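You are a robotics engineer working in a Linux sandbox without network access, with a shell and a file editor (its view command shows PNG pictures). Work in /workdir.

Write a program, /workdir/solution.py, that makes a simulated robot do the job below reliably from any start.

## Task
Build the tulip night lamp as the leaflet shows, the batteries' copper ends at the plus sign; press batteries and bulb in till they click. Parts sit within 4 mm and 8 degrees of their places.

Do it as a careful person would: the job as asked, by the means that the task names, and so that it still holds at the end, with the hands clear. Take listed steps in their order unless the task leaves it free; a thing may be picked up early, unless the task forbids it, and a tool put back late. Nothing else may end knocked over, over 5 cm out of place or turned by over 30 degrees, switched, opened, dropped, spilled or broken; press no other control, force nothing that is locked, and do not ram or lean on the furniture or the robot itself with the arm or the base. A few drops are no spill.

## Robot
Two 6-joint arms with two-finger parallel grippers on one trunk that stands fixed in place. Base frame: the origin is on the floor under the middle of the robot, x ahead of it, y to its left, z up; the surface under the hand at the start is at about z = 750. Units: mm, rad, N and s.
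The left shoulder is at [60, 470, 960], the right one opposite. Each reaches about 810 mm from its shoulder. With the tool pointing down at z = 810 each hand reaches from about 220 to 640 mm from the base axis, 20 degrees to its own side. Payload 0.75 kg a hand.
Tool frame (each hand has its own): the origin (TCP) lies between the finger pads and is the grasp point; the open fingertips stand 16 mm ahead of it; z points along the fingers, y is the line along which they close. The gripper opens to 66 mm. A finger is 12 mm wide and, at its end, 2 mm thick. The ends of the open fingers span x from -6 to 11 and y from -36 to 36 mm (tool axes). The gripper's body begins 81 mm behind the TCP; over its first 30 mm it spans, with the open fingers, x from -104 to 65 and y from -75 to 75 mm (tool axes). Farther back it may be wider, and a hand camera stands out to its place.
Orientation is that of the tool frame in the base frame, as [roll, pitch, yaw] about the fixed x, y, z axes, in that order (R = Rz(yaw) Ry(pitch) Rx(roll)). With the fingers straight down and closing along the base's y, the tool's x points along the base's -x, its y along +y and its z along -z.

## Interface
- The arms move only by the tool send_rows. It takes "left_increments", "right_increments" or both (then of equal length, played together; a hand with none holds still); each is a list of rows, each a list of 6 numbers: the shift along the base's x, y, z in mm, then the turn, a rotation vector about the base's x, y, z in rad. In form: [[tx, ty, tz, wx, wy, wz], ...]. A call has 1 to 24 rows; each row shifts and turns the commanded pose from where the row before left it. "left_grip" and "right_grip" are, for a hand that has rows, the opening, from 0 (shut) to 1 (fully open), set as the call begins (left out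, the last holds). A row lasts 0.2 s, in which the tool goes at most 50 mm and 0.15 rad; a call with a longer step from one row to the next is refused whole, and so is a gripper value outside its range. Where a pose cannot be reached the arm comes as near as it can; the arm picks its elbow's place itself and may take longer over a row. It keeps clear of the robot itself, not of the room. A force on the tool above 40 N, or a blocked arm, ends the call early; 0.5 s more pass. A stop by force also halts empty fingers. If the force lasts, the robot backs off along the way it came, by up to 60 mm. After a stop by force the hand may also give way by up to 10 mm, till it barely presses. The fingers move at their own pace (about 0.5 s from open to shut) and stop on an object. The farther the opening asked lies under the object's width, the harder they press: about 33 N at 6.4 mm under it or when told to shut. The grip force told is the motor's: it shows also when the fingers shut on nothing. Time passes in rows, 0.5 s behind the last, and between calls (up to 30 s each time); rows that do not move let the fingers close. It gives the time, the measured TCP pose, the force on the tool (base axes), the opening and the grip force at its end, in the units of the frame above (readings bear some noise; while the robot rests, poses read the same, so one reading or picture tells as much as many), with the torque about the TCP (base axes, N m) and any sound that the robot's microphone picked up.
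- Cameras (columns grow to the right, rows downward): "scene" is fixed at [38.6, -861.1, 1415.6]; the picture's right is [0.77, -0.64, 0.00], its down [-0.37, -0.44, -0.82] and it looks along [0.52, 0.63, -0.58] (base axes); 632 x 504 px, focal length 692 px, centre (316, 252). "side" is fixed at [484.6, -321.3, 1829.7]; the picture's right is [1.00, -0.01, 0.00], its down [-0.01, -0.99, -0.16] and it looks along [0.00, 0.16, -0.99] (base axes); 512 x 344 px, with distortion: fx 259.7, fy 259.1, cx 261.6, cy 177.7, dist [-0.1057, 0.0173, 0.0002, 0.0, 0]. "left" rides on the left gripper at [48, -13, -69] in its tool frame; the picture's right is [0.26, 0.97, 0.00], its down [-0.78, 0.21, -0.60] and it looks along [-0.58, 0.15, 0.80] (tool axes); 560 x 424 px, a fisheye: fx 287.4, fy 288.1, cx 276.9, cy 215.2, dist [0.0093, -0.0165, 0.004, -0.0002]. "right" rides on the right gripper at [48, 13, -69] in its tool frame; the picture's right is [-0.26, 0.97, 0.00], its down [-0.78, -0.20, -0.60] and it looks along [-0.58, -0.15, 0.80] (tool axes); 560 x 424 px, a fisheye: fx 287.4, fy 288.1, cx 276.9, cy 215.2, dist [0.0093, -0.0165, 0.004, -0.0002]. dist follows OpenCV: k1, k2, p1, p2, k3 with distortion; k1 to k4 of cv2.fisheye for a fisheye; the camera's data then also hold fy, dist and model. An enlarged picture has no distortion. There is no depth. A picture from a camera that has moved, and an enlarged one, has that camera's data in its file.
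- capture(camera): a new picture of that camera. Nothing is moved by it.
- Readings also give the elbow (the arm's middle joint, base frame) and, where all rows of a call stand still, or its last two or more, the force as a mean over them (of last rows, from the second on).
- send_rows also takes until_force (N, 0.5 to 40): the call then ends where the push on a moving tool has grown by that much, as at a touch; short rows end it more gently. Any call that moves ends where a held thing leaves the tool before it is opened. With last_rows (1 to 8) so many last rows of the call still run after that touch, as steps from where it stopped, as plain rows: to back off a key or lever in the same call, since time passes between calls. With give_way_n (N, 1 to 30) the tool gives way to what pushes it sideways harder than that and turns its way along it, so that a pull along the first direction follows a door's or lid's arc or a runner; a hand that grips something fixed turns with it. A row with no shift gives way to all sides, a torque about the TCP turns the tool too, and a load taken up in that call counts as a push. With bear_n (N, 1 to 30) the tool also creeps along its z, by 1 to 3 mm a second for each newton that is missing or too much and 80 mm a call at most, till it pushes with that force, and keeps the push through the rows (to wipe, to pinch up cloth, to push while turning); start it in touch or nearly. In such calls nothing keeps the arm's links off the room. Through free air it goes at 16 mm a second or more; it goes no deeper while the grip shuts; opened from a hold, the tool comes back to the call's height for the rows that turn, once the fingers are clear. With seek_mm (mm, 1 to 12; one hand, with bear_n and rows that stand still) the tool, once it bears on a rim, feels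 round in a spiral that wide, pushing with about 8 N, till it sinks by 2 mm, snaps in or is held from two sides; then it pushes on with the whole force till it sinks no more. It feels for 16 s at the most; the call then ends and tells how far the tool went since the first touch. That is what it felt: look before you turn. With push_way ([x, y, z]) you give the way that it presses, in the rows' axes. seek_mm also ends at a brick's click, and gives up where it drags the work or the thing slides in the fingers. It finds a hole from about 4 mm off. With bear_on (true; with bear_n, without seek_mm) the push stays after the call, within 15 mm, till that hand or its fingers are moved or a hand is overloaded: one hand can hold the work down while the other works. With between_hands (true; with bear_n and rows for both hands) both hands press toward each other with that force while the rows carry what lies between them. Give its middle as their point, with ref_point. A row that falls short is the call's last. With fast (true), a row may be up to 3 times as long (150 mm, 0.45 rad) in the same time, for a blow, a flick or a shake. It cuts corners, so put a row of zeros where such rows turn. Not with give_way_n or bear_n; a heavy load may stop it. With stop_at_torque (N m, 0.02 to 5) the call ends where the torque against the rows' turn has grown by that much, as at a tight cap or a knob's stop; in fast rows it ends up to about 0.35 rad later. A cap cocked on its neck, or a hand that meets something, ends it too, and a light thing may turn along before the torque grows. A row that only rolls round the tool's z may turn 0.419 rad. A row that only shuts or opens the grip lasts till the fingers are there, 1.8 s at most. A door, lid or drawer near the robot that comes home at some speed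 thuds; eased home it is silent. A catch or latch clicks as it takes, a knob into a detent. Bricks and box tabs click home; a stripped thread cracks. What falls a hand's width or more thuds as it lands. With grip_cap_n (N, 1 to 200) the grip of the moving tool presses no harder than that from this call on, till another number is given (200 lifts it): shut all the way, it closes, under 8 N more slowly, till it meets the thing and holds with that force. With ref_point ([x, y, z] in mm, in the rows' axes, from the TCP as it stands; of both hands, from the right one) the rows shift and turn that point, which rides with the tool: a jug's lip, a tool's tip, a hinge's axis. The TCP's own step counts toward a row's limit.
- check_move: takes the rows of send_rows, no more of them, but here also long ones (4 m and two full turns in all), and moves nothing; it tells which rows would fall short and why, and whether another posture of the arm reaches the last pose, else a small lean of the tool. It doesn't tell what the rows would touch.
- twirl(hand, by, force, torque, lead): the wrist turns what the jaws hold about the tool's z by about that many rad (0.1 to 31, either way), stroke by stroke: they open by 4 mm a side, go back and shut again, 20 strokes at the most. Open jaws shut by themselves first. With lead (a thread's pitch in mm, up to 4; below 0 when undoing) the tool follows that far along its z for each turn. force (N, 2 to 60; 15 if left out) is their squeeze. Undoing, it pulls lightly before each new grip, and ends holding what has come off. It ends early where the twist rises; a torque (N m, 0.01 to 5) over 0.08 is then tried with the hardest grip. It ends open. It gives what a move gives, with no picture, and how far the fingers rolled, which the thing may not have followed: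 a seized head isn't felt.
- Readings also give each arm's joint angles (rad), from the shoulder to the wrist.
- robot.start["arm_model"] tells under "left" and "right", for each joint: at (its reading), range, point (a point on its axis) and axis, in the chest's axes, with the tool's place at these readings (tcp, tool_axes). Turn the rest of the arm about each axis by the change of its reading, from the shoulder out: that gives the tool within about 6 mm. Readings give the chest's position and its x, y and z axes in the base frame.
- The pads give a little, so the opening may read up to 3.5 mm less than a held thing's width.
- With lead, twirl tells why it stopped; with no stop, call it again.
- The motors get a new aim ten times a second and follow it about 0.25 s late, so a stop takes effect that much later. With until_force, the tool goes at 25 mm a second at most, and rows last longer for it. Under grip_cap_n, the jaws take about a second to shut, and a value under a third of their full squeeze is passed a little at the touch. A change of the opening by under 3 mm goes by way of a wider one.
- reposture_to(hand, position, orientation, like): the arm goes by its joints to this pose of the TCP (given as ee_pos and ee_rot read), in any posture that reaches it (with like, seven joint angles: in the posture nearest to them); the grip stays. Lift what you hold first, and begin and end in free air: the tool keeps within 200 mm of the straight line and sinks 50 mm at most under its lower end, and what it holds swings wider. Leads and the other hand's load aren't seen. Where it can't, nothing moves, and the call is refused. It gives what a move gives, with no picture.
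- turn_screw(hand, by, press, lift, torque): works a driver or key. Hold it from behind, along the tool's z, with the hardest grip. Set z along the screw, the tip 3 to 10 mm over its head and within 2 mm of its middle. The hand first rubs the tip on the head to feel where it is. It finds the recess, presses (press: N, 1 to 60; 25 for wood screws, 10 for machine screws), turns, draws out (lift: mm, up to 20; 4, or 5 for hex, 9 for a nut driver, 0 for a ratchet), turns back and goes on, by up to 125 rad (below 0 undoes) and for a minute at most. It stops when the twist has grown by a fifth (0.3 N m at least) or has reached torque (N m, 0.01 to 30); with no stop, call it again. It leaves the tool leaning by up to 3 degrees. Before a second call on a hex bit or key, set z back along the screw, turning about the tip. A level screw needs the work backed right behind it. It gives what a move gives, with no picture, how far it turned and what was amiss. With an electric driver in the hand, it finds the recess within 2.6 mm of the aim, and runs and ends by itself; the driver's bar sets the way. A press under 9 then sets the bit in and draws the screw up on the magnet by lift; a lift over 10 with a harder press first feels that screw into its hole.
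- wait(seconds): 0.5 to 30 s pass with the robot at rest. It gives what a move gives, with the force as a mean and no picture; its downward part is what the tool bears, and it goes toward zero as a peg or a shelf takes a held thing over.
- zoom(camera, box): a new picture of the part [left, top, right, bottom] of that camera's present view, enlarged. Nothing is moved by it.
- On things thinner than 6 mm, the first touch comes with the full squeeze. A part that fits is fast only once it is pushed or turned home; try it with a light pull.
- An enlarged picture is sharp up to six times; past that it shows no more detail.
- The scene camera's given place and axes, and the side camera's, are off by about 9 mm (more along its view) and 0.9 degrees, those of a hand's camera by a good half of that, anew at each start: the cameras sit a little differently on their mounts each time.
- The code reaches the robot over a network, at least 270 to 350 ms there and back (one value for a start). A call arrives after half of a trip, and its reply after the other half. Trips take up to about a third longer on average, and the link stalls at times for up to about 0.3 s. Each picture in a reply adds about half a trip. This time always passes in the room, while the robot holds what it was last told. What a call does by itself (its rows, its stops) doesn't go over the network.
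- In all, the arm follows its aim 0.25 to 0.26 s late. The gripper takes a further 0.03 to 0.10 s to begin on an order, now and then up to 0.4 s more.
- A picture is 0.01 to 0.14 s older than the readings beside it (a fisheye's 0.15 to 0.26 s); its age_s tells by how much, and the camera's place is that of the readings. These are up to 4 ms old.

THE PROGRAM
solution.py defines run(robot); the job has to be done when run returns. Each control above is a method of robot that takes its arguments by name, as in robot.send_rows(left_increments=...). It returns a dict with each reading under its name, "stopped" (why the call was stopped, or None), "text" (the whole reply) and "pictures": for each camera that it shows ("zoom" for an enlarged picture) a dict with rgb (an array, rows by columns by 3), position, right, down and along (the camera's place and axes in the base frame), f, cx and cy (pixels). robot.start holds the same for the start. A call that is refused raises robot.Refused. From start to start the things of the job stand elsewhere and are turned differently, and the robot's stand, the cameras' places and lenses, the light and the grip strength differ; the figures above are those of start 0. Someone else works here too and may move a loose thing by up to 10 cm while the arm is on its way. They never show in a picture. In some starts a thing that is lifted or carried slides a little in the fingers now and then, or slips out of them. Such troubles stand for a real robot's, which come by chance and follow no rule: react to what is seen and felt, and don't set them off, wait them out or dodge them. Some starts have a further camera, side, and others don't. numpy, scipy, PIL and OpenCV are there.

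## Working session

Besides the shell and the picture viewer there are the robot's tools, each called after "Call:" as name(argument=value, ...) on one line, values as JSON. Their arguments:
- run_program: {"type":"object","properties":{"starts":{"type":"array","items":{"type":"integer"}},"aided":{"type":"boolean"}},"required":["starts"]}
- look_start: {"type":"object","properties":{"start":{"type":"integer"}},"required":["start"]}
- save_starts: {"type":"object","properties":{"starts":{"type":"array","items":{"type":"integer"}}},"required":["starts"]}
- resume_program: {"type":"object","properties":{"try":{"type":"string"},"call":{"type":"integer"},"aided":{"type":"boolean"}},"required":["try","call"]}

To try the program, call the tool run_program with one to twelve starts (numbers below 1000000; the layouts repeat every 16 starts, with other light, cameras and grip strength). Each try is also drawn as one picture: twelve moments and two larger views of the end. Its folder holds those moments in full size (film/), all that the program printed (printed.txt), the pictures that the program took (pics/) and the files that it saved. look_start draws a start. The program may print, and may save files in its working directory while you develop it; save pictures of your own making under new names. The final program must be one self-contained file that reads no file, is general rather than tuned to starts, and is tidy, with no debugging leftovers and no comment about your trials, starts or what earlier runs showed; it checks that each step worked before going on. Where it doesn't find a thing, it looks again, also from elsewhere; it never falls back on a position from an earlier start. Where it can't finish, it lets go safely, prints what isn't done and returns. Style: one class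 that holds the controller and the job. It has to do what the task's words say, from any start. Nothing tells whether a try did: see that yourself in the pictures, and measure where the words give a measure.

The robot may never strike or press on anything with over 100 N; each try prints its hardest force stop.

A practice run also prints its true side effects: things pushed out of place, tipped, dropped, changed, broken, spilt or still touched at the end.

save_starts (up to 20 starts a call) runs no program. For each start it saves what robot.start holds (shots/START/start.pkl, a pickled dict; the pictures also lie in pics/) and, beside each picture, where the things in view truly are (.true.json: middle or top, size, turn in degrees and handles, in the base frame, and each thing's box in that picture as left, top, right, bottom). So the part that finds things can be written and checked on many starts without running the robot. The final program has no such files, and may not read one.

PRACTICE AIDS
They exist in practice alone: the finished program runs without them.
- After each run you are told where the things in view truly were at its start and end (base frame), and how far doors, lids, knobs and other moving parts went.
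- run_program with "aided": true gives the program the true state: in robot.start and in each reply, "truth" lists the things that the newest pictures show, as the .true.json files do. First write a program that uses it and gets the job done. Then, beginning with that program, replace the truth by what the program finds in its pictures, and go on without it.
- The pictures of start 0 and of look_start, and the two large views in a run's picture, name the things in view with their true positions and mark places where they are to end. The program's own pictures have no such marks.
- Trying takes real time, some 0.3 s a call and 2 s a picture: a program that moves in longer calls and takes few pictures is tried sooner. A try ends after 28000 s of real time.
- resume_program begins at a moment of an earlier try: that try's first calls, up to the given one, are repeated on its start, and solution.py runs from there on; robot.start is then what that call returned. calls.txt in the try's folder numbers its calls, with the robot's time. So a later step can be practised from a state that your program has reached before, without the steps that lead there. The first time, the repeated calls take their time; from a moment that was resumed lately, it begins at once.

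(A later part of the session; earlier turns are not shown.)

```bash
cd /workdir && for d in runs/023_*; do echo "== $d"; awk '/=== install ring/{p=1} p' $d/log.txt | grep -v "fit track dome\|fit find" | grep -v " mv " | cut -c1-150 | head -32; done 2>/dev/null | head -250
```

```text
== runs/023_start32
== runs/023_start33
== runs/023_start34
[419 947s] === install ring
[424 964s] fit track ring 0.83 moved [-0.7 -0.5  0.3  0.3  0.2  0.1] vs [-7.6  0.3  2.7]
[424 964s] plan ring [ 348.2 -156.6  751.5] right cost 3.3 final lean -0 gap 49
[428 978s] fit track ring 0.92 moved [ 0.3  0.3 -0.1 -0.2  0.1 -0.1] vs [-7.4  0.6  2.6]
[436 992s] fit held ring 0.88 moved [ 1.3 -0.7  1.8  1.7 -1.4 -0.5] vs [-5.9 -0.7  3.9]
[436 992s] picked True
[439 1001s] fit held ring 0.85 moved [-0.3 -0.4  0.5 -0.6  0.  -0.3] vs [-7.7 -1.9  4.4]
[442 1006s] fit held ring 0.83 moved [ 0.1 -0.2  0.2 -0.4 -0.2  0.1] vs [-7.7 -2.2  4.4]
[451 1020s] sunk 3.0
[453 1022s] fit held ring 0.83 moved [ 0.  -1.  -0.2 -1.9 -0.  -0.3] vs [-8.2 -2.   4.3]
[453 1022s] seated True 3.13 2.21 False
[455 1028s] placed True
[456 1028s] fit track ring 0.88 moved [-0.7 -0.3  0.6 -0.5  1.   0.6] vs [-8.  -0.9  2.5]
[456 1028s] checked True 0.91 1.16
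[457 1033s] end cpu 242.187111588
== runs/023_start36
[392 895s] === install ring
[403 920s] fit detect ring 0.35 moved [  2.2  -1.9   2.1  -0.2   0.3 108.1] vs [-240.5 -583.4    7.3]
[404 920s] fit detect ring 0.34 moved [  -5.9   -9.   -10.7    0.7    1.9 -111.4] vs [-168.1 -590.5   -5.3]
[405 920s] fit detect ring 0.35 moved [  24.9    5.6    7.9   -0.8   -0.  -108.8] vs [-172.4 -578.3   13.2]
[408 931s] fit detect ring 0.44 moved [ -7.6 -13.4 -14.1  -0.1  -2.2 115.4] vs [-238.2 -589.1   -8.7]
[409 931s] fit detect ring 0.31 moved [  -5.   -14.5  -17.6    0.8    1.8 -134.4] vs [-161.1 -588.9  -12.3]
[410 931s] fit detect ring 0.57 moved [  14.5  -29.7    7.7    0.7   -0.8 -121.6] vs [-194.9 -697.2   12.9]
[413 943s] fit detect ring 0.84 moved [ 14.3 -10.3  -0.1  -0.4  -1.  -93.2] vs [11.7  5.7  5.1]
[417 959s] fit track ring 0.90 moved [ 0.8  0.3 -0.2 -0.  -0.   0. ] vs [12.1  5.7  3.2]
[417 959s] plan ring [ 497.2 -151.6  751.9] right cost 0.7 final lean -0 gap 39
[419 964s] fit track ring 0.94 moved [-0.7 -0.1  0.2 -0.1 -0.   0. ] vs [11.4  5.6  3.4]
[424 975s]   ! right stopped in row 6 (right hand): the held thing left the tool; the commanded pose is now the None F [1.7 3.4 1.4]
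[425 976s]   ! right stopped in row 1 (right hand): the held thing left the tool; the commanded pose is now the None F [ 0.7 -0.5 -1.1]
[427 978s] fit held ring 0.90 moved [-1.   0.1  0.5 -0.6  0.7  0.1] vs [11.3  6.1  2.9]
[427 978s] picked True
[430 987s] fit held ring 0.86 moved [-0.1  0.2 -0.1  0.7  0.9 -0. ] vs [10.6  5.3  2.9]
[433 992s] fit held ring 0.88 moved [-0.   0.1  0.2 -0.1 -0.2  0.2] vs [11.   5.6  3.7]
[440 1002s] sunk 1.45
[441 1002s] fit held ring 0.75 moved [-0.2 -0.  -0.   2.5  0.4 -0.5] vs [10.5  4.5  3.2]
[441 1002s] seated True 1.57 2.39 False
[443 1008s] placed True
[444 1008s] fit track ring 0.92 moved [-0.8 -0.8  0.2  0.8 -0.5  2.4] vs [10.5  4.7  1.7]
[444 1008s] checked True 0.86 2.44
[445 1014s] end cpu 199.173588592
== runs/023_start37
[474 1064s] === install ring
[478 1077s] fit track ring 0.94 moved [-0.8  0.2 -0.4  0.  -0.3 -0.2] vs [-1.5 -2.6  1.6]
[478 1077s] plan ring [ 287.2 -290.3  750.4] right cost 0.6 final lean -0 gap 39
[481 1085s] fit track ring 0.94 moved [ 0.9 -0.1  0.3 -0.1  0.1 -0.1] vs [-0.5 -2.7  1.9]
[487 1097s]   ! right stopped in row 4 (right hand): the held thing left the tool; the commanded pose is now the None F [1.4 0.1 3.9]
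[487 1097s] lost ring [ 290.2 -288.8  750.2]
[489 1101s] picked False
[494 1113s] fit track ring 0.89 moved [-1.1 -0.1  0.3 -0.   0.1 -0. ] vs [-1.2 -2.5  2.2]
[494 1113s] plan ring [ 286.5 -293.3  750.9] right cost 0.8 final lean -15 gap 39
[498 1127s] fit track ring 0.95 moved [ 0.9 -0.  -0.6  0.1 -0.1 -0. ] vs [-0.4 -2.6  1.5]
[506 1143s]   ! right stopped in row 5 (right hand): the held thing left the tool; the commanded pose is now the None F [-2.  -0.5 -0.6]
[509 1148s] fit slid ring 0.51 moved [ -3.    1.7 -18.7  23.7 -16.6   1.3] vs [-4.9 -5.  22.6]
[509 1148s] picked True
[512 1162s] fit held ring 0.06 moved [-1.8  0.8  1.3  1.   2.6 -0.3] vs [209.9  74.4 221.9]
[513 1169s] lost ring [ 483.2 -223.   927.7]
[515 1172s] placed False
[524 1188s] fit detect ring 0.93 moved [  6.7  -2.9  -5.   -0.   -0.1 -31.9] vs [-1.5 -4.9  0.3]
[528 1202s] fit track ring 0.95 moved [-1.3  0.4  0.2  0.1 -0.1 -0. ] vs [-1.8 -3.2  1.7]
[528 1202s] plan ring [ 283.9 -294.8  750.5] right cost 0.8 final lean -15 gap 39
[531 1215s] fit track ring 0.94 moved [ 1.3  0.   0.1 -0.1  0.1 -0.1] vs [-0.4 -3.1  1.8]
[539 1231s]   ! right stopped in row 1 (right hand): the held thing left the tool; the commanded pose is now the None F [0.5 0.8 1.2]
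[539 1231s] lost ring [ 284.1 -293.7  750.1]
[541 1234s] picked False
[545 1244s] fit track ring 0.92 moved [-1.1 -0.  -0.1  0.2 -0.1  0. ] vs [-1.4 -3.1  1.7]
[545 1244s] plan ring [ 283.3 -294.8  750.4] right cost 1.9 final lean -0 gap 39
[547 1250s] fit track ring 0.93 moved [ 0.1  0.2 -0.   0.1 -0.2 -0. ] vs [-1.3 -2.9  1.6]
[552 1260s]   ! right stopped in row 6 (right hand): the held thing left the tool; the commanded pose is now the None F [-0.1 -0.5  0.2]
[555 1264s] fit held ring 0.86 moved [-0.2  0.1  1.1  1.2 -0.5  0.9] vs [-1.1 -3.4  1.9]
[555 1264s] picked True
[558 1274s] fit held ring 0.87 moved [-0.1 -0.  -0.2  0.3 -0.3  0.1] vs [-0.2 -5.9  3.1]
[561 1279s] fit held ring 0.90 moved [-0.1  0.   0.1 -0.1  0.1 -0.2] vs [-0.3 -6.1  2.3]
[570 1293s] sunk -2.19
== runs/023_start38
[523 1118s] === install ring
[528 1134s] fit track ring 0.90 moved [-0.7 -0.3 -0.4  0.7 -0.2  0.3] vs [-5.4 -2.6  2.1]
[528 1134s] plan ring [ 408.4 -158.5  750.8] right cost 1.6 final lean -15 gap 39
[530 1141s] fit track ring 0.95 moved [ 0.3  0.  -0.1 -0.1 -0.1  0. ] vs [-5.1 -2.5  2. ]
[536 1153s]   ! right stopped in row 6 (right hand): the held thing left the tool; the commanded pose is now the None F [3.3 1.9 2.7]
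[539 1160s] picked False
[543 1171s] fit track ring 0.89 moved [-0.1 -0.1 -1.1  0.9 -0.4  0.6] vs [-4.8 -2.6  1.8]
[543 1171s] plan ring [ 410.1 -157.6  750.5] right cost 3.1 final lean -15 gap 33
[546 1179s] fit track ring 0.92 moved [ 0.1  0.4 -0.1 -0.1  0.1 -0.1] vs [-4.7 -2.2  1.7]
[553 1194s]   ! right stopped in row 5 (right hand): the held thing left the tool; the commanded pose is now the None F [1.4 2.1 1.4]
[553 1194s] lost ring [ 410.4 -154.4  750.1]
[555 1197s] picked False
[559 1208s] fit track ring 0.91 moved [-0.7  0.4 -0.3  0.4 -0.1  0.3] vs [-5.5 -2.4  2. ]
[559 1208s] plan ring [ 410.1 -154.2  750.8] right cost 3.6 final lean -15 gap 39
[561 1214s] fit track ring 0.93 moved [ 0.3 -0.2 -0.1 -0.   0.1 -0. ] vs [-5.2 -2.6  1.9]
[568 1229s]   ! right stopped in row 5 (right hand): the held thing left the tool; the commanded pose is now the None F [3.6 3.5 3.8]
[570 1233s]   ! right stopped in row 6 (right hand): the held thing left the tool; the commanded pose is now the None F [2.8 1.6 1.5]
[570 1233s] lost ring [ 411.3 -154.8  750. ]
[572 1237s] picked False
[576 1249s] fit track ring 0.90 moved [-0.7 -0.1 -0.4  0.5 -0.2  0.3] vs [-4.9 -3.6  1.8]
[576 1249s] plan ring [ 411.8 -154.4  750.5] right cost 5.1 final lean -15 gap 33
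[579 1259s] fit track ring 0.93 moved [ 0.2  0.1 -0.1 -0.1  0.1 -0. ] vs [-4.7 -3.5  1.7]
[585 1271s]   ! right stopped in row 4 (right hand): the held thing left the tool; the commanded pose is now the None F [2.8 2.8 1.5]
[585 1271s] lost ring [ 413.7 -153.1  750.2]
[587 1274s] picked False
[591 1286s] fit track ring 0.92 moved [-0.8  0.6  0.3  0.2  0.1  0.3] vs [-5.1 -2.4  2.1]
[591 1286s] plan ring [ 415.8 -150.3  750.8] right cost 5.4 final lean 30 gap 49
[595 1300s] fit track ring 0.85 moved [ 0.6 -0.8  1.  -0.2  0.1 -0. ] vs [-4.4 -3.2  3. ]
[602 1314s] fit slid ring 0.18 moved [ -1.4  -4.  -18.6 -12.7 -13.8   1.2] vs [-7.4 -3.9 27. ]
[603 1322s] lost ring [ 415.4 -148.6  750.1]
[606 1328s] picked False
[611 1342s] fit track ring 0.92 moved [ 1.3  0.5  0.8 -0.4 -0.1 -0.1] vs [-4.4 -3.   2.6]
== runs/023_start39
[384 837s] === install ring
[389 855s] fit track ring 0.91 moved [-0.6  0.3  0.5 -0.2  0.1 -0. ] vs [ 0.5 -4.1  3.3]
[389 855s] plan ring [ 344.5 -135.   752.1] right cost 0.8 final lean -15 gap 39
[391 862s] fit track ring 0.93 moved [ 0.6 -0.2 -0.4 -0.  -0.  -0.1] vs [ 1.2 -4.2  3. ]
[396 872s]   ! right stopped in row 6 (right hand): the held thing left the tool; the commanded pose is now the None F [-1.5 -0.4  0.4]
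[399 876s] fit held ring 0.91 moved [ 0.2 -0.6  0.6 -0.6 -0.1  1.7] vs [ 0.1 -5.2  3.3]
[399 876s] picked True
[403 890s] fit held ring 0.86 moved [ 0.   0.2  0.3  0.8 -0.2 -0. ] vs [ 1.  -6.2  3. ]
[407 896s] fit held ring 0.84 moved [-0.1 -0.2 -0.2 -0.7  0.3  0. ] vs [-0.1 -7.3  3.5]
[417 914s] sunk 1.52
[419 915s] fit held ring 0.86 moved [-0.   0.1 -0.2  0.7 -0.1  1.3] vs [ 0.8 -6.8  2.9]
[419 915s] seated True 1.04 1.57 False
[421 920s] placed True
[422 920s] fit track ring 0.89 moved [-1.3 -1.5  0.3  0.2 -0.3  0.6] vs [ 0.6 -6.6  2.2]
[422 920s] checked True 0.78 0.61
[423 926s] end cpu 189.172655789
== runs/023_start40
[488 1150s] === install ring
[493 1170s] fit track ring 0.69 moved [-0.3 -0.3  0.3 -0.2  0.  -0.3] vs [-2.3 -0.2 -0.2]
[493 1170s] plan ring [356.6 103.8 756.6] right cost 4.5 final lean 30 gap 39
[495 1175s] fit track ring 0.83 moved [ 0.2  0.3  1.  -0.   0.  -0. ] vs [-2.1  0.1  0.8]
[500 1187s]   ! right stopped in row 6 (right hand): the held thing left the tool; the commanded pose is now the None F [-1.7 -5.   1.1]
[503 1191s] fit held ring 0.86 moved [ 0.   0.2 -0.2  1.2 -3.  -0.3] vs [-3.4 -0.1 -1.4]
[503 1191s] picked True
[506 1200s] fit held ring 0.87 moved [-0.2 -0.3 -0.1 -0.6  0.5  0.1] vs [-0.5  1.1  2.5]
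[509 1205s] fit held ring 0.83 moved [-0.2 -0.1  0.2 -0.1 -0.   0.2] vs [-1.4  1.3  2.5]
[516 1217s] sunk 1.39
[517 1217s] fit held ring 0.80 moved [-0.4 -0.2  0.1 -0.7  1.5  0.5] vs [-0.9  1.   1.9]
[517 1217s] seated True 1.68 1.51 False
[519 1224s] placed True
[520 1224s] fit track ring 0.88 moved [-0.7 -0.3  0.5 -1.   0.4 -0.3] vs [-1.   2.1  2. ]
[520 1224s] checked True 1.11 1.02
[521 1228s] end cpu 260.364265164
== runs/023_start42
== runs/023_start45
[409 921s] === install ring
[414 939s] fit track ring 0.85 moved [-0.1 -0.4 -0.3  0.1 -0.1  0.1] vs [ 1.8 -3.5  3. ]
[414 939s] plan ring [254.7 -20.6 751.8] right cost 0.3 final lean -0 gap 39
[416 944s] fit track ring 0.94 moved [ 0.7  0.4  0.2  0.   0.  -0. ] vs [ 2.5 -3.2  3.2]
[421 955s]   ! right stopped in row 6 (right hand): the held thing left the tool; the commanded pose is now the None F [-3.2 -2.   3.7]
[422 956s]   ! right stopped in row 2 (right hand): the held thing left the tool; the commanded pose is now the None F [ 0.7 -0.1  0.3]
[424 958s] fit held ring 0.93 moved [ 0.4 -1.2  0.8 -0.2 -0.4  0.9] vs [ 2.5 -3.4  2.9]
[424 958s] picked True
[427 968s] fit held ring 0.89 moved [-0.   0.   0.   0.1  0.   0.1] vs [ 1. -5.  3.]
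[430 973s] fit held ring 0.90 moved [ 0.   0.   0.   0.2 -0.1 -0. ] vs [ 0.6 -4.3  3.1]
[439 988s] sunk 1.13
[441 989s] fit held ring 0.79 moved [ 0.5 -0.2  0.6 -1.1 -2.3  1.5] vs [ 1.  -4.5  3.2]
[441 989s] seated True 1.87 3.3 False
[443 996s] placed True
[444 996s] fit track ring 0.91 moved [-1.2  0.3  0.2  0.1 -0.1  8.6] vs [ 0.8 -3.7  1.9]
[444 996s] checked True 0.89 8.55
[448 1008s] fit track ring 0.88 moved [-0.1  0.6 -0.1 -0.3 -0.2 -0.3] vs [ 0.7 -3.2  2. ]
[448 1008s] plan ring [ 439.8 -125.9  928.7] right cost 0.4 final lean 15 gap 39
[451 1018s] fit track ring 0.85 moved [ 0.5 -0.6  0.4  0.  -0.1  0.1] vs [ 1.2 -3.8  2.3]
[462 1037s] fit slid ring 0.31 moved [ -4.5 -11.2 -11.5  -3.   19.3  -4.1] vs [  2.2 -12.3  22.6]
[463 1045s] lost ring [ 439.4 -127.   928.3]
[466 1051s] picked False
[470 1062s] fit track ring 0.85 moved [ 0.5  0.2  0.4 -2.  -6.6  0.5] vs [ 0.7 -4.   2.1]
[470 1062s] plan ring [ 440.2 -126.4  945. ] right cost 0.3 final lean -0 gap 39
[473 1070s] fit track ring 0.94 moved [ 0.3 -0.5  0.1 -0.   0.   0. ] vs [ 1.  -4.5  2.3]
[482 1087s]   ! right stopped in row 6 (right hand): the held thing left the tool; the commanded pose is now the thud F [1.3 1.4 3. ]
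[482 1087s] lost ring [ 439.4 -127.   928.3]
[484 1091s] picked False
[488 1094s] fit detect ring 0.84 moved [ 11.6  -2.7  -3.3  -0.2   0.1 -67.5] vs [ 2.5 -3.4  2. ]
[492 1109s] fit track ring 0.88 moved [-0.4  0.3 -0.9 -0.1 -0.1 -0.2] vs [ 2.  -3.7  2.5]
[492 1109s] plan ring [443.7  -9.8 751.2] left cost 8.8 via [246.5 -47.5 750. ] lean 30 gap 49
[496 1124s] fit track ring 0.81 moved [ 0.1  0.1 -0.1  0.2  0.  -0. ] vs [ 2.1 -3.6  2.4]
== runs/023_start46
[401 873s] === install ring
[408 898s] fit track ring 0.91 moved [ 0.  -0.2 -0.3 -0.5 -0.2 -0.3] vs [-4.1  0.   1.9]
[408 898s] plan ring [554.9  61.5 750.6] left cost 12.7 via [315.7 -32.5 750. ] lean 30 gap 49
[410 905s] fit track ring 0.80 moved [-0.3 -0.   0.   0.1 -0.  -0.1] vs [-4.4 -0.   1.9]
[421 924s] fit held ring 0.71 moved [-1.   0.9  1.   1.7 -0.8  0.3] vs [-4.8  0.8  2. ]
[421 924s] picked True
[424 935s] fit held ring 0.71 moved [ 0.3  0.8  0.2  0.5 -0.6  0.8] vs [-4.1  2.5  3.9]
[433 950s] sunk 2.99
[435 951s] fit held ring 0.75 moved [ 0.6  1.3  0.2  4.2 -2.4 -1. ] vs [-4.6  2.9  3.5]
[435 951s] seated True 4.99 3.22 False
[437 957s] placed True
[441 968s] fit track ring 0.90 moved [-0.3 -0.4 -0.3 -0.9 -0.2  0. ] vs [-5.   0.4  2.8]
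[441 968s] plan ring [318.3 -37.2 751.5] right cost 2.7 final lean 30 gap 39
[445 982s] fit track ring 0.84 moved [-0.3 -1.  -0.8  0.  -0.1  0.1] vs [-5.3 -0.6  2. ]
[450 993s]   ! right stopped in row 6 (right hand): the held thing left the tool; the commanded pose is now the None F [-0.2  0.6 -0.2]
[453 997s] fit slid ring 0.35 moved [-11.4   3.4 -11.7 -12.9 -24.7  -1.7] vs [-16.5   7.1  26. ]
[454 1004s] lost ring [316.4 -39.5 750.1]
[457 1011s] picked False
[461 1020s] fit track ring 0.92 moved [ 0.3  0.8 -0.6 -0.2  0.3 -0.2] vs [-4.2  0.3  1.6]
[461 1020s] plan ring [314.1 -42.3 750.3] right cost 4.1 final lean 30 gap 33
[463 1028s] fit track ring 0.81 moved [-0.2 -1.   0.4  0.  -0.1  0. ] vs [-4.4 -0.7  1.9]
[469 1040s]   ! right stopped in row 2 (right hand): the held thing left the tool; the commanded pose is now the None F [0.1 2.  0.1]
[469 1040s] lost ring [312.8 -45.2 750.1]
[471 1044s] picked False
[475 1054s] fit track ring 0.86 moved [ 1.1  0.7  0.2 -0.   0.2  0. ] vs [-4.   0.6  1.9]
[475 1054s] plan ring [312.2 -44.1 750.7] right cost 4.6 final lean 30 gap 39
[477 1061s] fit track ring 0.82 moved [-0.5 -0.6  0.2  0.1 -0.2  0.1] vs [-4.5 -0.   2.1]
[482 1072s]   ! right stopped in row 6 (right hand): the held thing left the tool; the commanded pose is now the None F [0.  0.3 1. ]
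[483 1073s]   ! right stopped in row 2 (right hand): the held thing left the tool; the commanded pose is now the None F [-0.4  0.   1.3]
[485 1075s] fit held ring 0.76 moved [-0.8  0.1  0.1 -0.2  0.3  0.4] vs [-4.8 -0.4  1.6]
[485 1075s] picked True
[488 1084s] fit held ring 0.82 moved [-0.3  0.  -0.2  0.6  1.2 -0.2] vs [-5.2 -1.4  2.5]
== runs/023_start47
```

```bash
cd /workdir && for s in 36 39; do echo "== $s"; awk '/=== install ring/{p=1} p' runs/023_start$s/log.txt | grep -v "fit detect\|fit find" | cut -c1-170 | head -48; done; for s in 55 60 61; do echo "== $s"; awk '/#### variant A/{p=1} p' runs/024_start$s/log.txt | grep -v "fit detect\|fit find" | cut -c1-170 | head -40; done
```

```text
== 36
[392 895s] === install ring
[417 959s] fit track ring 0.90 moved [ 0.8  0.3 -0.2 -0.  -0.   0. ] vs [12.1  5.7  3.2]
[417 959s] plan ring [ 497.2 -151.6  751.9] right cost 0.7 final lean -0 gap 39
[418 964s]     mv r [ 20.8 -12.3 -19.2   7.5   8.   58.3] -> [ 506.8 -155.8  805.4] F [1.2 0.2 2.2] gap 38.7
[419 964s] fit track ring 0.94 moved [-0.7 -0.1  0.2 -0.1 -0.   0. ] vs [11.4  5.6  3.4]
[420 968s]     mv r [ -3.5   2.2 -10.7  -2.6   3.8   1. ] -> [ 503.5 -151.8  794.5] F [2.4 0.6 2.2] gap 38.7
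[421 970s]     mv r [-1.8 -0.4 -7.7  0.   0.   0. ] -> [ 501.9 -153.   786.3] F [1.4 1.3 2.6] gap 38.7
[422 971s]     mv r [-0.5  1.1 -8.6  0.   0.   0. ] -> [ 500.1 -151.2  777.4] F [1.  0.6 1.4] gap 38.7
[423 972s]     mv r [ 1.3 -0.7 -8.2  0.   0.   0. ] -> [ 499.7 -151.6  768.2] F [-0.3  0.   3.2] gap 38.7
[424 975s]   ! right stopped in row 6 (right hand): the held thing left the tool; the commanded pose is now the None F [1.7 3.4 1.4]
[424 975s]     mv r [0. 0. 0. 0. 0. 0.] -> [ 499.8 -151.8  767.4] F [1.7 3.4 1.4] gap 25.7
[425 976s]   ! right stopped in row 1 (right hand): the held thing left the tool; the commanded pose is now the None F [ 0.7 -0.5 -1.1]
[425 976s]     mv r [0. 0. 0. 0. 0. 0.] -> [ 499.8 -152.3  767.5] F [ 0.7 -0.5 -1.1] gap 24.6
[426 978s]     mv r [ 2.8  2.  55.7  0.6 -0.9 -0. ] -> [ 499.7 -152.5  806.4] F [ 0.5  0.5 -2.7] gap 24.8
[427 978s] fit held ring 0.90 moved [-1.   0.1  0.5 -0.6  0.7  0.1] vs [11.3  6.1  2.9]
[427 978s] picked True
[428 985s]     mv r [-195.9    8.6  158.5   -0.6   -0.4  -68.3] -> [ 314.4 -136.7 1002.1] F [5.6 5.4 2.2] gap 24.8
[429 987s]     mv r [-195.9    8.6  158.5   -0.6   -0.4  -68.3] -> [ 306.  -136.8  993. ] F [ 1.4 -0.1  2.7] gap 24.8
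[430 987s] fit track dome 0.76 moved [ 0.1  0.4  1.  -0.   0.  -0. ] vs [11.5  3.6  0.2]
[430 987s] fit held ring 0.86 moved [-0.1  0.2 -0.1  0.7  0.9 -0. ] vs [10.6  5.3  2.9]
[431 990s]     mv r [ 0.2 -3.6 -6.6 -3.4 -5.  -0.8] -> [ 305.7 -140.8  987.5] F [0.6 0.5 2.8] gap 24.8
[432 992s]     mv r [-0.7  1.4 -6.8  0.   0.   0. ] -> [ 304.8 -139.3  979.4] F [0.9 0.5 3.2] gap 24.8
[433 992s] fit track dome 0.86 moved [ 0.1  0.   0.2  0.  -0.   0. ] vs [11.6  3.6  0.3]
[433 992s] fit held ring 0.88 moved [-0.   0.1  0.2 -0.1 -0.2  0.2] vs [11.   5.6  3.7]
[434 994s]     mv r [-0.2  0.1 -7.8  0.   0.   0. ] -> [ 304.2 -138.7  971.7] F [-0.7  0.6  2.5] gap 24.8
[435 996s]     mv r [ 0.3 -0.4 -5.5  0.   0.   0. ] -> [ 303.8 -139.1  965.8] F [0.1 0.4 3.4] gap 24.8
[436 997s]     mv r [ 0.7 -0.  -5.4  0.   0.   0. ] -> [ 304.  -138.6  960.2] F [-0.6  0.4  3. ] gap 24.8
[437 998s]     mv r [ 0.5 -0.5 -5.3  0.   0.   0. ] -> [ 304.1 -139.1  955.4] F [1.2 0.7 2.3] gap 24.8
[438 999s]     mv r [ 0.4  0.  -5.6  0.   0.   0. ] -> [ 304.2 -138.7  950.2] F [0.1 1.1 3. ] gap 24.8
[439 1001s]     mv r [ 0.3 -0.4 -3.   0.   0.   0. ] -> [ 304.3 -138.6  946.3] F [-0.2  1.   2.5] gap 24.8
[440 1002s]     mv r [ 0.1 -0.5 -2.1  0.   0.   0. ] -> [ 304.3 -139.   944.6] F [-0.2  1.8  8.6] gap 24.8
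[440 1002s] sunk 1.45
[441 1002s] fit track dome 0.84 moved [ 0.   0.1 -0.1  0.  -0.1  0. ] vs [11.6  3.6  0.2]
[441 1002s] fit held ring 0.75 moved [-0.2 -0.  -0.   2.5  0.4 -0.5] vs [10.5  4.5  3.2]
[441 1002s] seated True 1.57 2.39 False
[442 1006s]     mv r [0. 0. 0. 0. 0. 0.] -> [ 304.8 -140.3  944. ] F [0.6 0.1 3.2] gap 39.3
[443 1008s]     mv r [ 1.2  1.2 56.   1.5 -1.1  0.2] -> [ 305.9 -140.2  982.4] F [-0.8  1.6 -3.8] gap 39.3
[443 1008s] placed True
[444 1008s] fit track dome 0.90 moved [-1.2 -0.5 -0.5  0.1 -0.   0. ] vs [11.4  4.  -0.3]
[444 1008s] fit track ring 0.92 moved [-0.8 -0.8  0.2  0.8 -0.5  2.4] vs [10.5  4.7  1.7]
[444 1008s] checked True 0.86 2.44
[445 1014s] end cpu 199.173588592
== 39
[384 837s] === install ring
[389 855s] fit track ring 0.91 moved [-0.6  0.3  0.5 -0.2  0.1 -0. ] vs [ 0.5 -4.1  3.3]
[389 855s] plan ring [ 344.5 -135.   752.1] right cost 0.8 final lean -15 gap 39
[390 862s]     mv r [ -4.9  18.3 -21.3 -28.  -18.9 -53. ] -> [ 350.4 -127.4  802.9] F [0.9 0.9 2.3] gap 39.0
[391 862s] fit track ring 0.93 moved [ 0.6 -0.2 -0.4 -0.  -0.  -0.1] vs [ 1.2 -4.2  3. ]
[392 865s]     mv r [-4.   0.  -8.3  1.9  3.2 -1.3] -> [ 346.9 -128.2  793.8] F [1.7 1.1 1.8] gap 39.0
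[393 866s]     mv r [-1.1  0.5 -6.5  0.   0.   0. ] -> [ 346.2 -127.5  787.9] F [1.7 1.7 2.6] gap 39.0
[394 868s]     mv r [-0.9 -0.  -9.3  0.   0.   0. ] -> [ 344.4 -127.2  778. ] F [1.6 1.4 1.9] gap 39.0
[395 869s]     mv r [ 0.9 -0.3 -8.8  0.   0.   0. ] -> [ 343.9 -127.7  768.9] F [ 0.9 -1.   1.7] gap 39.0
[396 872s]   ! right stopped in row 6 (right hand): the held thing left the tool; the commanded pose is now the None F [-1.5 -0.4  0.4]
[396 872s]     mv r [0. 0. 0. 0. 0. 0.] -> [ 343.5 -127.2  767.8] F [-1.5 -0.4  0.4] gap 24.8
[397 874s]     mv r [0. 0. 0. 0. 0. 0.] -> [ 343.6 -127.   767.9] F [-0.8 -1.1 -0.3] gap 24.8
[398 876s]     mv r [ 1.7  3.1 53.2  0.9 -0.4  0. ] -> [ 343.1 -128.4  807.4] F [ 0.1 -0.9 -3.9] gap 24.8
[399 876s] fit held ring 0.91 moved [ 0.2 -0.6  0.6 -0.6 -0.1  1.7] vs [ 0.1 -5.2  3.3]
[399 876s] picked True
[400 883s]     mv r [ 149.9  -29.1  179.3   22.1   -3.5 -180.6] -> [ 406.5 -127.6 1009.9] F [-5.8 -5.9 -2.7] gap 24.8
[401 889s]     mv r [ 149.9  -29.1  179.3   22.1   -3.5 -180.6] -> [ 500.9 -155.4  993.5] F [9.9 7.8 2.6] gap 24.8
[402 890s]     mv r [ 149.9  -29.1  179.3   22.1   -3.5 -180.6] -> [ 497.6 -151.   981.4] F [10.8  6.5  3.1] gap 24.8
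[403 890s] fit track dome 0.84 moved [ 0.4  0.2 -0.1 -0.1 -0.1  0. ] vs [ 0.4 -6.6  0.5]
[403 890s] fit held ring 0.86 moved [ 0.   0.2  0.3  0.8 -0.2 -0. ] vs [ 1.  -6.2  3. ]
[404 894s]     mv r [-1.1 -2.2 -9.3  4.5  0.1  0.9] -> [ 495.4 -154.6  985.8] F [4.5 3.2 2.5] gap 24.8
[405 895s]     mv r [ 0.   2.9 -5.   0.   0.   0. ] -> [ 494.1 -152.3  984.4] F [-4.6 -5.2 -1.9] gap 24.8
[406 896s]     mv r [ 1.2  1.  -5.1  0.   0.   0. ] -> [ 494.8 -151.8  981. ] F [-4.4 -2.9  1. ] gap 24.8
[407 896s] fit track dome 0.87 moved [-0.   0.  -0.   0.2 -0.2 -0. ] vs [ 0.1 -6.9  0.5]
[407 896s] fit held ring 0.84 moved [-0.1 -0.2 -0.2 -0.7  0.3  0. ] vs [-0.1 -7.3  3.5]
[408 901s]     mv r [ 0.3  0.3 -8.7  0.   0.   0. ] -> [ 496.7 -150.3  974.1] F [1.7 0.5 3. ] gap 24.8
[409 903s]     mv r [-0.8 -3.7  7.   0.8 -0.2 -0.4] -> [ 496.8 -154.9  973.7] F [4.8 2.6 2.5] gap 24.8
[410 905s]     mv r [-1.8  3.2 -1.7  0.   0.   0. ] -> [ 494.8 -151.1  972.5] F [3.4 2.6 2.2] gap 24.8
[411 906s]     mv r [ 0.2 -0.6 -5.5  0.   0.   0. ] -> [ 494.6 -151.   967.8] F [5.7 2.1 2.1] gap 24.8
[412 907s]     mv r [ 0.4 -0.7 -5.7  0.   0.   0. ] -> [ 494.5 -151.3  962. ] F [5.1 3.6 2.6] gap 24.8
[413 908s]     mv r [ 0.5 -0.4 -5.7  0.   0.   0. ] -> [ 494.1 -152.1  956.7] F [4.9 3.1 1.9] gap 24.8
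[414 910s]     mv r [ 0.9  0.3 -5.8  0.   0.   0. ] -> [ 495.  -151.4  954.7] F [2.4 1.3 2.2] gap 24.8
[415 911s]     mv r [-0.2 -0.3 -4.9  0.   0.   0. ] -> [ 494.4 -152.1  949.3] F [2.7 2.1 1.6] gap 24.8
[416 912s]     mv r [ 0.5  0.3 -4.3  0.   0.   0. ] -> [ 494.8 -151.5  946.7] F [2.3 1.7 2.9] gap 24.8
[417 914s]     mv r [ 0.1 -0.4 -1.7  0.   0.   0. ] -> [ 494.8 -151.4  945.5] F [3.1 0.7 2.9] gap 25.0
[417 914s] sunk 1.52
[418 915s]     mv r [-2.2  1.4  6.5  0.4 -0.6  0.1] -> [ 494.7 -151.5  945.2] F [2.5 1.2 2.4] gap 25.2
[419 915s] fit track dome 0.87 moved [-0.1  0.1  0.1  0.  -0.  -0. ] vs [-0.  -6.9  0.6]
[419 915s] fit held ring 0.86 moved [-0.   0.1 -0.2  0.7 -0.1  1.3] vs [ 0.8 -6.8  2.9]
[419 915s] seated True 1.04 1.57 False
[420 918s]     mv r [0. 0. 0. 0. 0. 0.] -> [ 493.9 -151.4  945.1] F [4.2 2.9 2.4] gap 39.0
[421 920s]     mv r [ 1.6 -0.6 61.   0.7 -1.9 -0.2] -> [ 496.2 -150.7  988.9] F [-1.1 -1.2 -3.2] gap 39.0
[421 920s] placed True
[422 920s] fit track dome 0.90 moved [-1.5 -0.7 -0.3  0.1 -0.  -0. ] vs [ 0.5 -6.8  0.3]
[422 920s] fit track ring 0.89 moved [-1.3 -1.5  0.3  0.2 -0.3  0.6] vs [ 0.6 -6.6  2.2]
[422 920s] checked True 0.78 0.61
[423 926s] end cpu 189.172655789
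== 55
[73 210s] #### variant A
[77 225s] fit track ring 0.00 moved [ 0.  0. -0.  0. -0. -0.] vs [94.8 20.9  3.1]
[83 242s] fit track ring 0.93 moved [-0.1 -0.3 -0.7 -0.6  0.3 -0.2] vs [ 0.5 -3.3  2.7]
[83 242s] plan ring [ 252.  -159.5  751.5] right cost 0.0 final lean -0 gap 39
[84 249s]     mv r [ -8.9  47.9 -28.6   7.5 -48.  155.4] -> [ 261.  -183.3  813.4] F [-3.2 -4.1  1.4] gap 38.9 g0.0
[85 254s]     mv r [ -8.9  47.9 -28.6   7.5 -48.  155.4] -> [ 264.9 -156.2  800.4] F [2.1 0.9 1.9] gap 38.9 g0.0
[86 254s] fit track ring 0.94 moved [ 0.1  0.5  0.7 -0.1  0.1 -0. ] vs [ 0.6 -2.8  3.4]
[87 258s]     mv r [-9.4  2.2 -6.   3.9 -1.3 -1.1] -> [ 255.3 -153.8  794. ] F [1.3 2.  3.3] gap 38.9 g0.1
[88 259s]     mv r [-1.1 -0.5 -7.4  0.   0.   0. ] -> [ 254.9 -154.4  786.6] F [1.  1.2 1.5] gap 38.9 g0.0
[89 261s]     mv r [-1.2  0.1 -8.7  0.   0.   0. ] -> [ 253.1 -154.5  777.5] F [2.2 1.1 1.7] gap 38.9 g0.0
[90 262s]     mv r [ 0.6  0.3 -8.4  0.   0.   0. ] -> [ 252.8 -154.4  769.1] F [ 0.6 -0.4  1.9] gap 38.9 g0.1
[91 265s]   ! right stopped in row 6 (right hand): the held thing left the tool; the commanded pose is now the None F [-0.5 -0.3  0.4]
[91 265s]     mv r [0. 0. 0. 0. 0. 0.] -> [ 252.6 -153.9  768.8] F [-0.5 -0.3  0.4] gap 25.0 g3.1
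[92 267s]     mv r [0. 0. 0. 0. 0. 0.] -> [ 252.5 -153.8  768.8] F [ 1.4 -0.4  0.8] gap 24.2 g3.0
[93 269s]     mv r [ 1.7  3.2 51.2  0.8 -0.4 -0.2] -> [ 251.8 -155.1  809.6] F [ 0.2 -1.7 -3.5] gap 24.0 g1.8
[94 269s] fit held ring 0.91 moved [ 0.2 -0.5 -0.5  1.  -0.1  3. ] vs [ 1.  -2.5  1.8]
[94 269s] picked True
[95 276s]     mv r [ 295.5 -163.1  125.6   -2.4    0.5  -75.2] -> [ 512.1 -269.3  959.8] F [-7.9 -3.  -2.4] gap 24.0 g2.6
[96 278s]     mv r [ 295.5 -163.1  125.6   -2.4    0.5  -75.2] -> [ 548.2 -314.1  949. ] F [ 1.2 -0.1  3.6] gap 24.0 g2.3
[97 278s] fit track dome 0.83 moved [ 0.7 -0.2  0.2 -0.1 -0.1  0. ] vs [-1.  -7.1  0.1]
[97 278s] fit held ring 0.92 moved [ 0.1 -0.  -0.3  0.4 -0.2  0.1] vs [-1.3 -7.4  0.6]
[98 282s]     mv r [1.6 1.4 5.  2.2 1.8 1.2] -> [ 550.  -313.2  954.4] F [1.5 0.6 2.9] gap 24.0 g2.4
[99 283s]     mv r [-0.2  0.7 -7.5  0.   0.   0. ] -> [ 549.1 -312.2  945.6] F [2.1 0.9 3. ] gap 24.0 g2.1
[100 283s] fit track dome 0.87 moved [-0.2 -0.  -0.  -0.  -0.   0. ] vs [-1.3 -7.1  0.1]
[100 283s] fit held ring 0.90 moved [ 0.   0.   0.1 -0.  -0.  -0.1] vs [-1.7 -8.3  1.6]
[101 286s]     mv r [ 0.3  0.2 -7.   0.   0.   0. ] -> [ 550.4 -311.4  939.3] F [2.9 0.2 2.9] gap 24.0 g2.0
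[102 288s]     mv r [ 0.1 -4.2  7.4 -0.9 -0.2  0.2] -> [ 549.7 -315.4  944.7] F [2.1 0.7 2.9] gap 24.0 g2.4
[103 290s]     mv r [-0.1  3.1 -4.4  0.   0.   0. ] -> [ 549.2 -313.2  941.7] F [2.9 0.9 2.1] gap 24.0 g2.7
[104 291s]     mv r [ 0.3  1.6 -3.4  0.   0.   0. ] -> [ 550.2 -311.6  939.5] F [1.5 0.6 1. ] gap 24.0 g2.0
[105 292s]     mv r [-0.8 -0.1 -5.6  0.   0.   0. ] -> [ 549.2 -311.1  933.2] F [0.3 0.5 2.9] gap 24.0 g1.9
[106 294s]     mv r [ 0.2 -0.6 -5.4  0.   0.   0. ] -> [ 549.7 -311.   928.5] F [3.1 1.7 4.6] gap 24.0 g2.9
[107 295s]     mv r [-0.4 -0.6 -5.7  0.   0.   0. ] -> [ 548.6 -311.2  922.3] F [4.7 1.4 5.3] gap 23.9 g2.4
[108 296s]   ! right stopped in row 2 (right hand): the held thing left the tool; the commanded pose is now the None F [3.7 0.7 1.9]
[108 296s]     mv r [ 0.8 -0.5 -5.5  0.   0.   0. ] -> [ 549.7 -311.4  919.6] F [3.7 0.7 1.9] gap 24.4 g1.7
[108 296s] lost ring [ 543.4 -312.1  893. ]
[108 296s] sunk 9.2
[108 296s] seated None 9.21 0.52 False
[109 298s]     mv r [ 0.3  0.1 52.8  0.3 -1.  -0.1] -> [ 549.9 -311.6  956.8] F [-1.1 -0.1 -4. ] gap 24.1 g1.9
[109 298s] placed False
Traceback (most recent call last):
== 60
[276 670s] #### variant A
[281 687s] fit track ring 0.62 moved [ 1.3 -2.  -6.   0.7 -0.4 -0.1] vs [-0.9  6.7 -0.9]
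[281 687s] plan ring [ 419.2 -550.8  758.9] right cost 12.3 final lean -0 gap 39
[282 694s]     mv r [-14.   -1.7 -55.2  15.7 -44.7 105.4] -> [ 427.2 -566.6  822.4] F [ 1.9 -1.1  2.8] gap 39.0 g0.1
[283 696s]     mv r [-14.   -1.7 -55.2  15.7 -44.7 105.4] -> [ 426.  -563.3  809.9] F [ 2.5 -1.6  2.9] gap 39.0 g0.2
[284 696s] fit track ring 0.60 moved [ 0.5  0.4  1.5 -0.6 -1.3  1.5] vs [-0.5  7.   0.5]
[285 700s]     mv r [-2.1  6.8 -7.6 -8.5  3.7  5.1] -> [ 422.1 -556.3  799.4] F [ 1.3 -1.6  2.9] gap 39.0 g0.1
[286 701s]     mv r [ 1.9  2.6 -6.1  0.   0.   0. ] -> [ 422.5 -553.6  791.4] F [ 0.4 -1.3  2.7] gap 39.0 g0.0
[287 704s]     mv r [ 2.  -2.7 10.8  0.  -1.1  0.1] -> [ 424.5 -557.2  803.7] F [ 1.9 -1.6  3.1] gap 39.0 g0.0
[288 705s]     mv r [-0.5  2.4 -6.3  0.   0.   0. ] -> [ 424.5 -555.   797.3] F [ 1.6 -1.1  3.1] gap 39.0 g0.1
[289 706s]     mv r [-0.7  1.4 -4.   0.   0.   0. ] -> [ 424.3 -553.7  793. ] F [1.4 0.2 3.6] gap 39.0 g0.1
[290 708s]     mv r [-0.6  0.1 -7.9  0.   0.   0. ] -> [ 423.2 -553.6  785.1] F [ 1.3 -1.   2.2] gap 39.0 g0.0
[291 709s]     mv r [ 0.5  0.  -7.8  0.   0.   0. ] -> [ 423.8 -553.7  778.7] F [-0.4 -1.   7.7] gap 39.0 g0.1
[292 710s]     mv r [-0.   0.1 -1.4  0.   0.   0. ] -> [ 423.9 -553.7  778.5] F [-1.6 -0.5 11.2] gap 39.0 g0.3
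[293 712s]     mv r [-0.2  0.1 -1.2  0.   0.   0. ] -> [ 424.  -553.8  778.4] F [-2.2 -0.3 13.9] gap 39.0 g0.1
[294 713s]     mv r [-0.2  0.2 -1.1  0.   0.   0. ] -> [ 424.1 -553.8  778.4] F [-4.1  0.  16. ] gap 39.0 g0.1
[295 717s]     mv r [0. 0. 0. 0. 0. 0.] -> [ 425.8 -551.7  778.7] F [-1.4  1.4 14. ] gap 26.1 g9.8
[296 720s]     mv r [ 7.1 -2.9 57.1 -0.7 -1.6  0.1] -> [ 421.3 -551.   813.6] F [-1.1  0.1 -4.4] gap 24.6 g2.8
[297 720s] fit slid ring 0.62 moved [-0.1  0.2  2.8  2.3  5.1 -0.3] vs [-2.9  6.9  6.1]
[297 720s] picked True
[298 730s]     mv r [-136.5  -35.9  134.1   -9.    -3.5   14.7] -> [ 297.  -584.1  965.3] F [-0.2 -0.4  3.6] gap 24.6 g2.8
[299 730s] fit track dome 0.91 moved [ 0.2  2.5  1.6  0.2  0.1 -0. ] vs [-0.7  5.7  1.9]
[299 730s] fit held ring 0.56 moved [-0.  -0.1  0.1  0.1 -0.7 -0.7] vs [-2.8  5.9  6.1]
[300 737s]     mv r [-6.4 -0.4 -3.5 -1.   3.7 -0.6] -> [ 289.5 -585.1  961.2] F [ 0.3 -1.1  2.7] gap 24.6 g3.3
[301 738s]     mv r [ 1.7  1.8 -4.6  0.   0.   0. ] -> [ 291.7 -583.7  956.8] F [ 0.5 -0.8  2.9] gap 24.6 g2.7
[302 738s] fit track dome 0.88 moved [-0.2  0.2  0.2 -0.   0.  -0. ] vs [-0.9  5.9  2.1]
[302 738s] fit held ring 0.63 moved [ 0.   0.2 -0.2  1.  -0.2  0.1] vs [-2.6  5.3  6. ]
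[303 745s]     mv r [-0.5  0.9 -8.7  0.   0.   0. ] -> [ 291.1 -582.9  947.9] F [ 0.8 -0.6  3.4] gap 24.3 g3.3
[304 747s]   ! right stopped in row 2 (right hand): the held thing left the tool; the commanded pose is now the None F [-1.2 -0.1  0.2]
[304 747s]     mv r [ 0.2  0.4 -5.6  0.   0.   0. ] -> [ 291.  -582.5  943.2] F [-1.2 -0.1  0.2] gap 23.8 g1.3
[304 747s] lost ring [ 286.  -584.6  901.3]
[304 747s] sunk 24.14
[304 747s] seated None 24.14 0.85 False
[305 748s]     mv r [ 0.9 -0.2 32.4 -0.3 -0.7 -0.1] -> [ 291.  -580.6  968. ] F [ 1.   0.3 -4.6] gap 24.4 g2.0
[305 748s] placed False
[306 752s]   ! right None thud F [ 4.6 -2.1  2.1]
[320 789s] fit track ring 0.66 moved [ 0.6  0.2 -1.2 -0.   1.2  5. ] vs [0.8 1.1 3.9]
[320 789s] plan ring [ 201.8 -577.5  752.6] right cost 176.8 final lean -0 gap 39
[320 789s] #### variant B
[326 808s] fit track ring 0.00 moved [ 0.1 -0.1  0.7  0.4 -0.2  0.6] vs [0.8 1.6 2.7]
== 61
[431 979s] #### variant A
[436 991s] fit track ring 0.90 moved [ 0.1 -0.5  0.   0.5  0.2  0.2] vs [ 2.6 -2.5  3.4]
[436 991s] plan ring [287.6 -35.6 752.2] right cost 0.0 final lean -0 gap 39
[437 998s]     mv r [ -1.8 -20.9 -44.3  17.3  28.5 151.5] -> [293.9 -37.3 813.2] F [ 3.5  8.3 -1.6] gap 40.2 g0.2
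[438 1000s]     mv r [ -1.8 -20.9 -44.3  17.3  28.5 151.5] -> [289.  -38.5 800.9] F [-0.7 -1.4  2. ] gap 40.2 g0.1
[439 1000s] fit track ring 0.94 moved [ 0.1  0.8  0.2 -0.  -0.1  0. ] vs [ 2.7 -1.7  3.6]
[440 1004s]     mv r [ 1.3  3.2 -6.1  4.9 -2.   0.3] -> [291.3 -34.3 794. ] F [0.6 1.3 2.3] gap 40.2 g0.1
[441 1006s]     mv r [-2.8 -0.5 -5.8  0.   0.   0. ] -> [288.2 -34.3 788.6] F [0.9 1.1 2.1] gap 40.2 g0.1
[442 1007s]     mv r [-0.5 -0.5 -9.6  0.   0.   0. ] -> [287.5 -34.8 778.5] F [0.7 1.2 1.7] gap 40.2 g0.0
[443 1008s]     mv r [ 0.2 -0.  -9.1  0.   0.   0. ] -> [287.3 -34.7 769.6] F [1.  0.7 2.1] gap 40.2 g0.0
[444 1011s]     mv r [0. 0. 0. 0. 0. 0.] -> [286.7 -36.3 767.5] F [ 1.  -0.4  5.3] gap 24.1 g2.3
[445 1014s]     mv r [ 3.7  7.3 63.1  1.8 -0.9  0. ] -> [287.5 -34.8 807.4] F [ 0.6  0.1 -3.8] gap 24.5 g2.5
[446 1014s] fit held ring 0.86 moved [-0.1 -0.   0.3 -0.6  0.7 -0.9] vs [ 2.5 -2.2  3.7]
[446 1014s] picked True
[447 1020s]     mv r [ 217.2 -291.3  128.9   -0.5    0.3  -90. ] -> [ 468.9 -219.5  993.6] F [8.  4.3 1.2] gap 24.5 g1.6
[448 1024s]     mv r [ 217.2 -291.3  128.9   -0.5    0.3  -90. ] -> [ 503.3 -320.   960. ] F [1.3 0.6 2.5] gap 24.5 g1.8
[449 1024s] fit track dome 0.42 moved [ 2.7  0.2  0.2  0.   0.5 -0. ] vs [-6.6 -4.4  1.5]
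[449 1024s] fit held ring 0.85 moved [-0.2  0.1 -0.2  1.   1.6 -1. ] vs [ 0.1 -4.5  2.2]
[450 1028s]     mv r [ 1.1  0.8 -3.7  2.1 -0.4  1.2] -> [ 503.8 -319.2  954.4] F [1.9 0.8 2.1] gap 24.5 g2.0
[451 1030s]     mv r [ 0.6  0.6 -5.3  0.   0.   0. ] -> [ 504.3 -318.1  951.6] F [0.6 0.2 1.6] gap 24.5 g2.4
[452 1030s] fit track dome 0.42 moved [ 2.5  0.3 -1.1  0.   0.5 -0. ] vs [-6.8 -4.3  0.3]
[452 1030s] fit held ring 0.83 moved [-0.2  0.2  0.2  0.4  0.2 -0.2] vs [ 0.  -4.2  3.1]
[453 1034s]     mv r [ 1.3 -3.9 -2.5 -1.1 -0.4  0.3] -> [ 504.7 -323.3  947.4] F [ 2.6 -0.3  2.3] gap 24.5 g2.2
[454 1035s]     mv r [-0.1  4.4 -4.8  0.   0.   0. ] -> [ 504.5 -318.4  945.4] F [ 0.2 -0.5  1.5] gap 24.5 g2.9
[455 1037s]     mv r [-0.2  0.  -5.2  0.   0.   0. ] -> [ 505.4 -317.6  941.3] F [1.5 1.4 2.6] gap 24.5 g1.8
[456 1038s]   ! right stopped in row 2 (right hand): the held thing left the tool; the commanded pose is now the None F [2.3 1.2 2.2]
[456 1038s]     mv r [-1.1 -0.8 -5.4  0.   0.   0. ] -> [ 503.6 -317.6  934.9] F [2.3 1.2 2.2] gap 24.4 g1.6
[456 1038s] lost ring [ 506.  -318.6  898.4]
[456 1038s] sunk 21.76
[456 1038s] seated None 21.78 0.29 False
[457 1040s]     mv r [ 0.6  0.  39.1  0.3 -0.9  0.1] -> [ 504.4 -317.5  960.1] F [-0.3  0.2 -3.1] gap 24.4 g1.3
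[457 1040s] placed False
[458 1044s]   ! right None thud F [ 4.6  2.8 -0.2]
Traceback (most recent call last):
  File "solution.py", line 1860, in build
    ring.seat=dome.T@pose(p=Z*143); s.find(ring)
                                    ~~~~~~^^^^^^
  File "solution.py", line 1825, in find
    return Base.find(s,t)
           ~~~~~~~~~^^^^^
```

```bash
cd /workdir && ls runs | tr '\n' ' '; echo; ls runs/023_start36 | grep -v jpg; for d in runs/*; do f=$(ls $d/*.py 2>/dev/null | head -1); [ -n "$f" ] && echo $d $(grep -h "'ring': handling" $f); done | sort -u -k2 | head
```

```text
002_start0 003_start0 004_start1 004_start12 004_start7 005_start11 005_start4 006_start4 007_start4 008_start4 009_start4 010_start4 011_start4 012_start11 013_start11 014_start11 014_start12 014_start2 015_start11 015_start12 015_start2 015_start4 015_start5 015_start7 016_start11 017_start11 018_start11 019_start11 020_start11 021_start16 021_start17 021_start19 021_start20 021_start21 021_start22 021_start24 021_start25 021_start26 021_start29 021_start30 021_start31 022_start19 022_start21 022_start26 023_start32 023_start33 023_start34 023_start36 023_start37 023_start38 023_start39 023_start40 023_start42 023_start45 023_start46 023_start47 024_start49 024_start50 024_start51 024_start52 024_start53 024_start54 024_start55 024_start57 024_start59 024_start60 024_start61 024_start63 
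calls.txt
film
film.png
log.txt
pics
printed.txt
solution.py
state_063.pkl
state_127.pkl
state_188.pkl
state_216.pkl
state_251.pkl
state_285.pkl
state_318.pkl
state_355.pkl
state_392.pkl
views.pkl
runs/002_start0
runs/012_start11 'ring': handling(holds(27, np.array([0, 2.5, 8]), 12, {0: 0, 15: 0, 30: .8, -15: .4, -30: 1.5}, headings=(90, 270))
runs/023_start32 'ring': handling(ring_holds(), 16, 28, 52, stop=1, within=.7, squeeze=8, shut=.925, soft=True),
```

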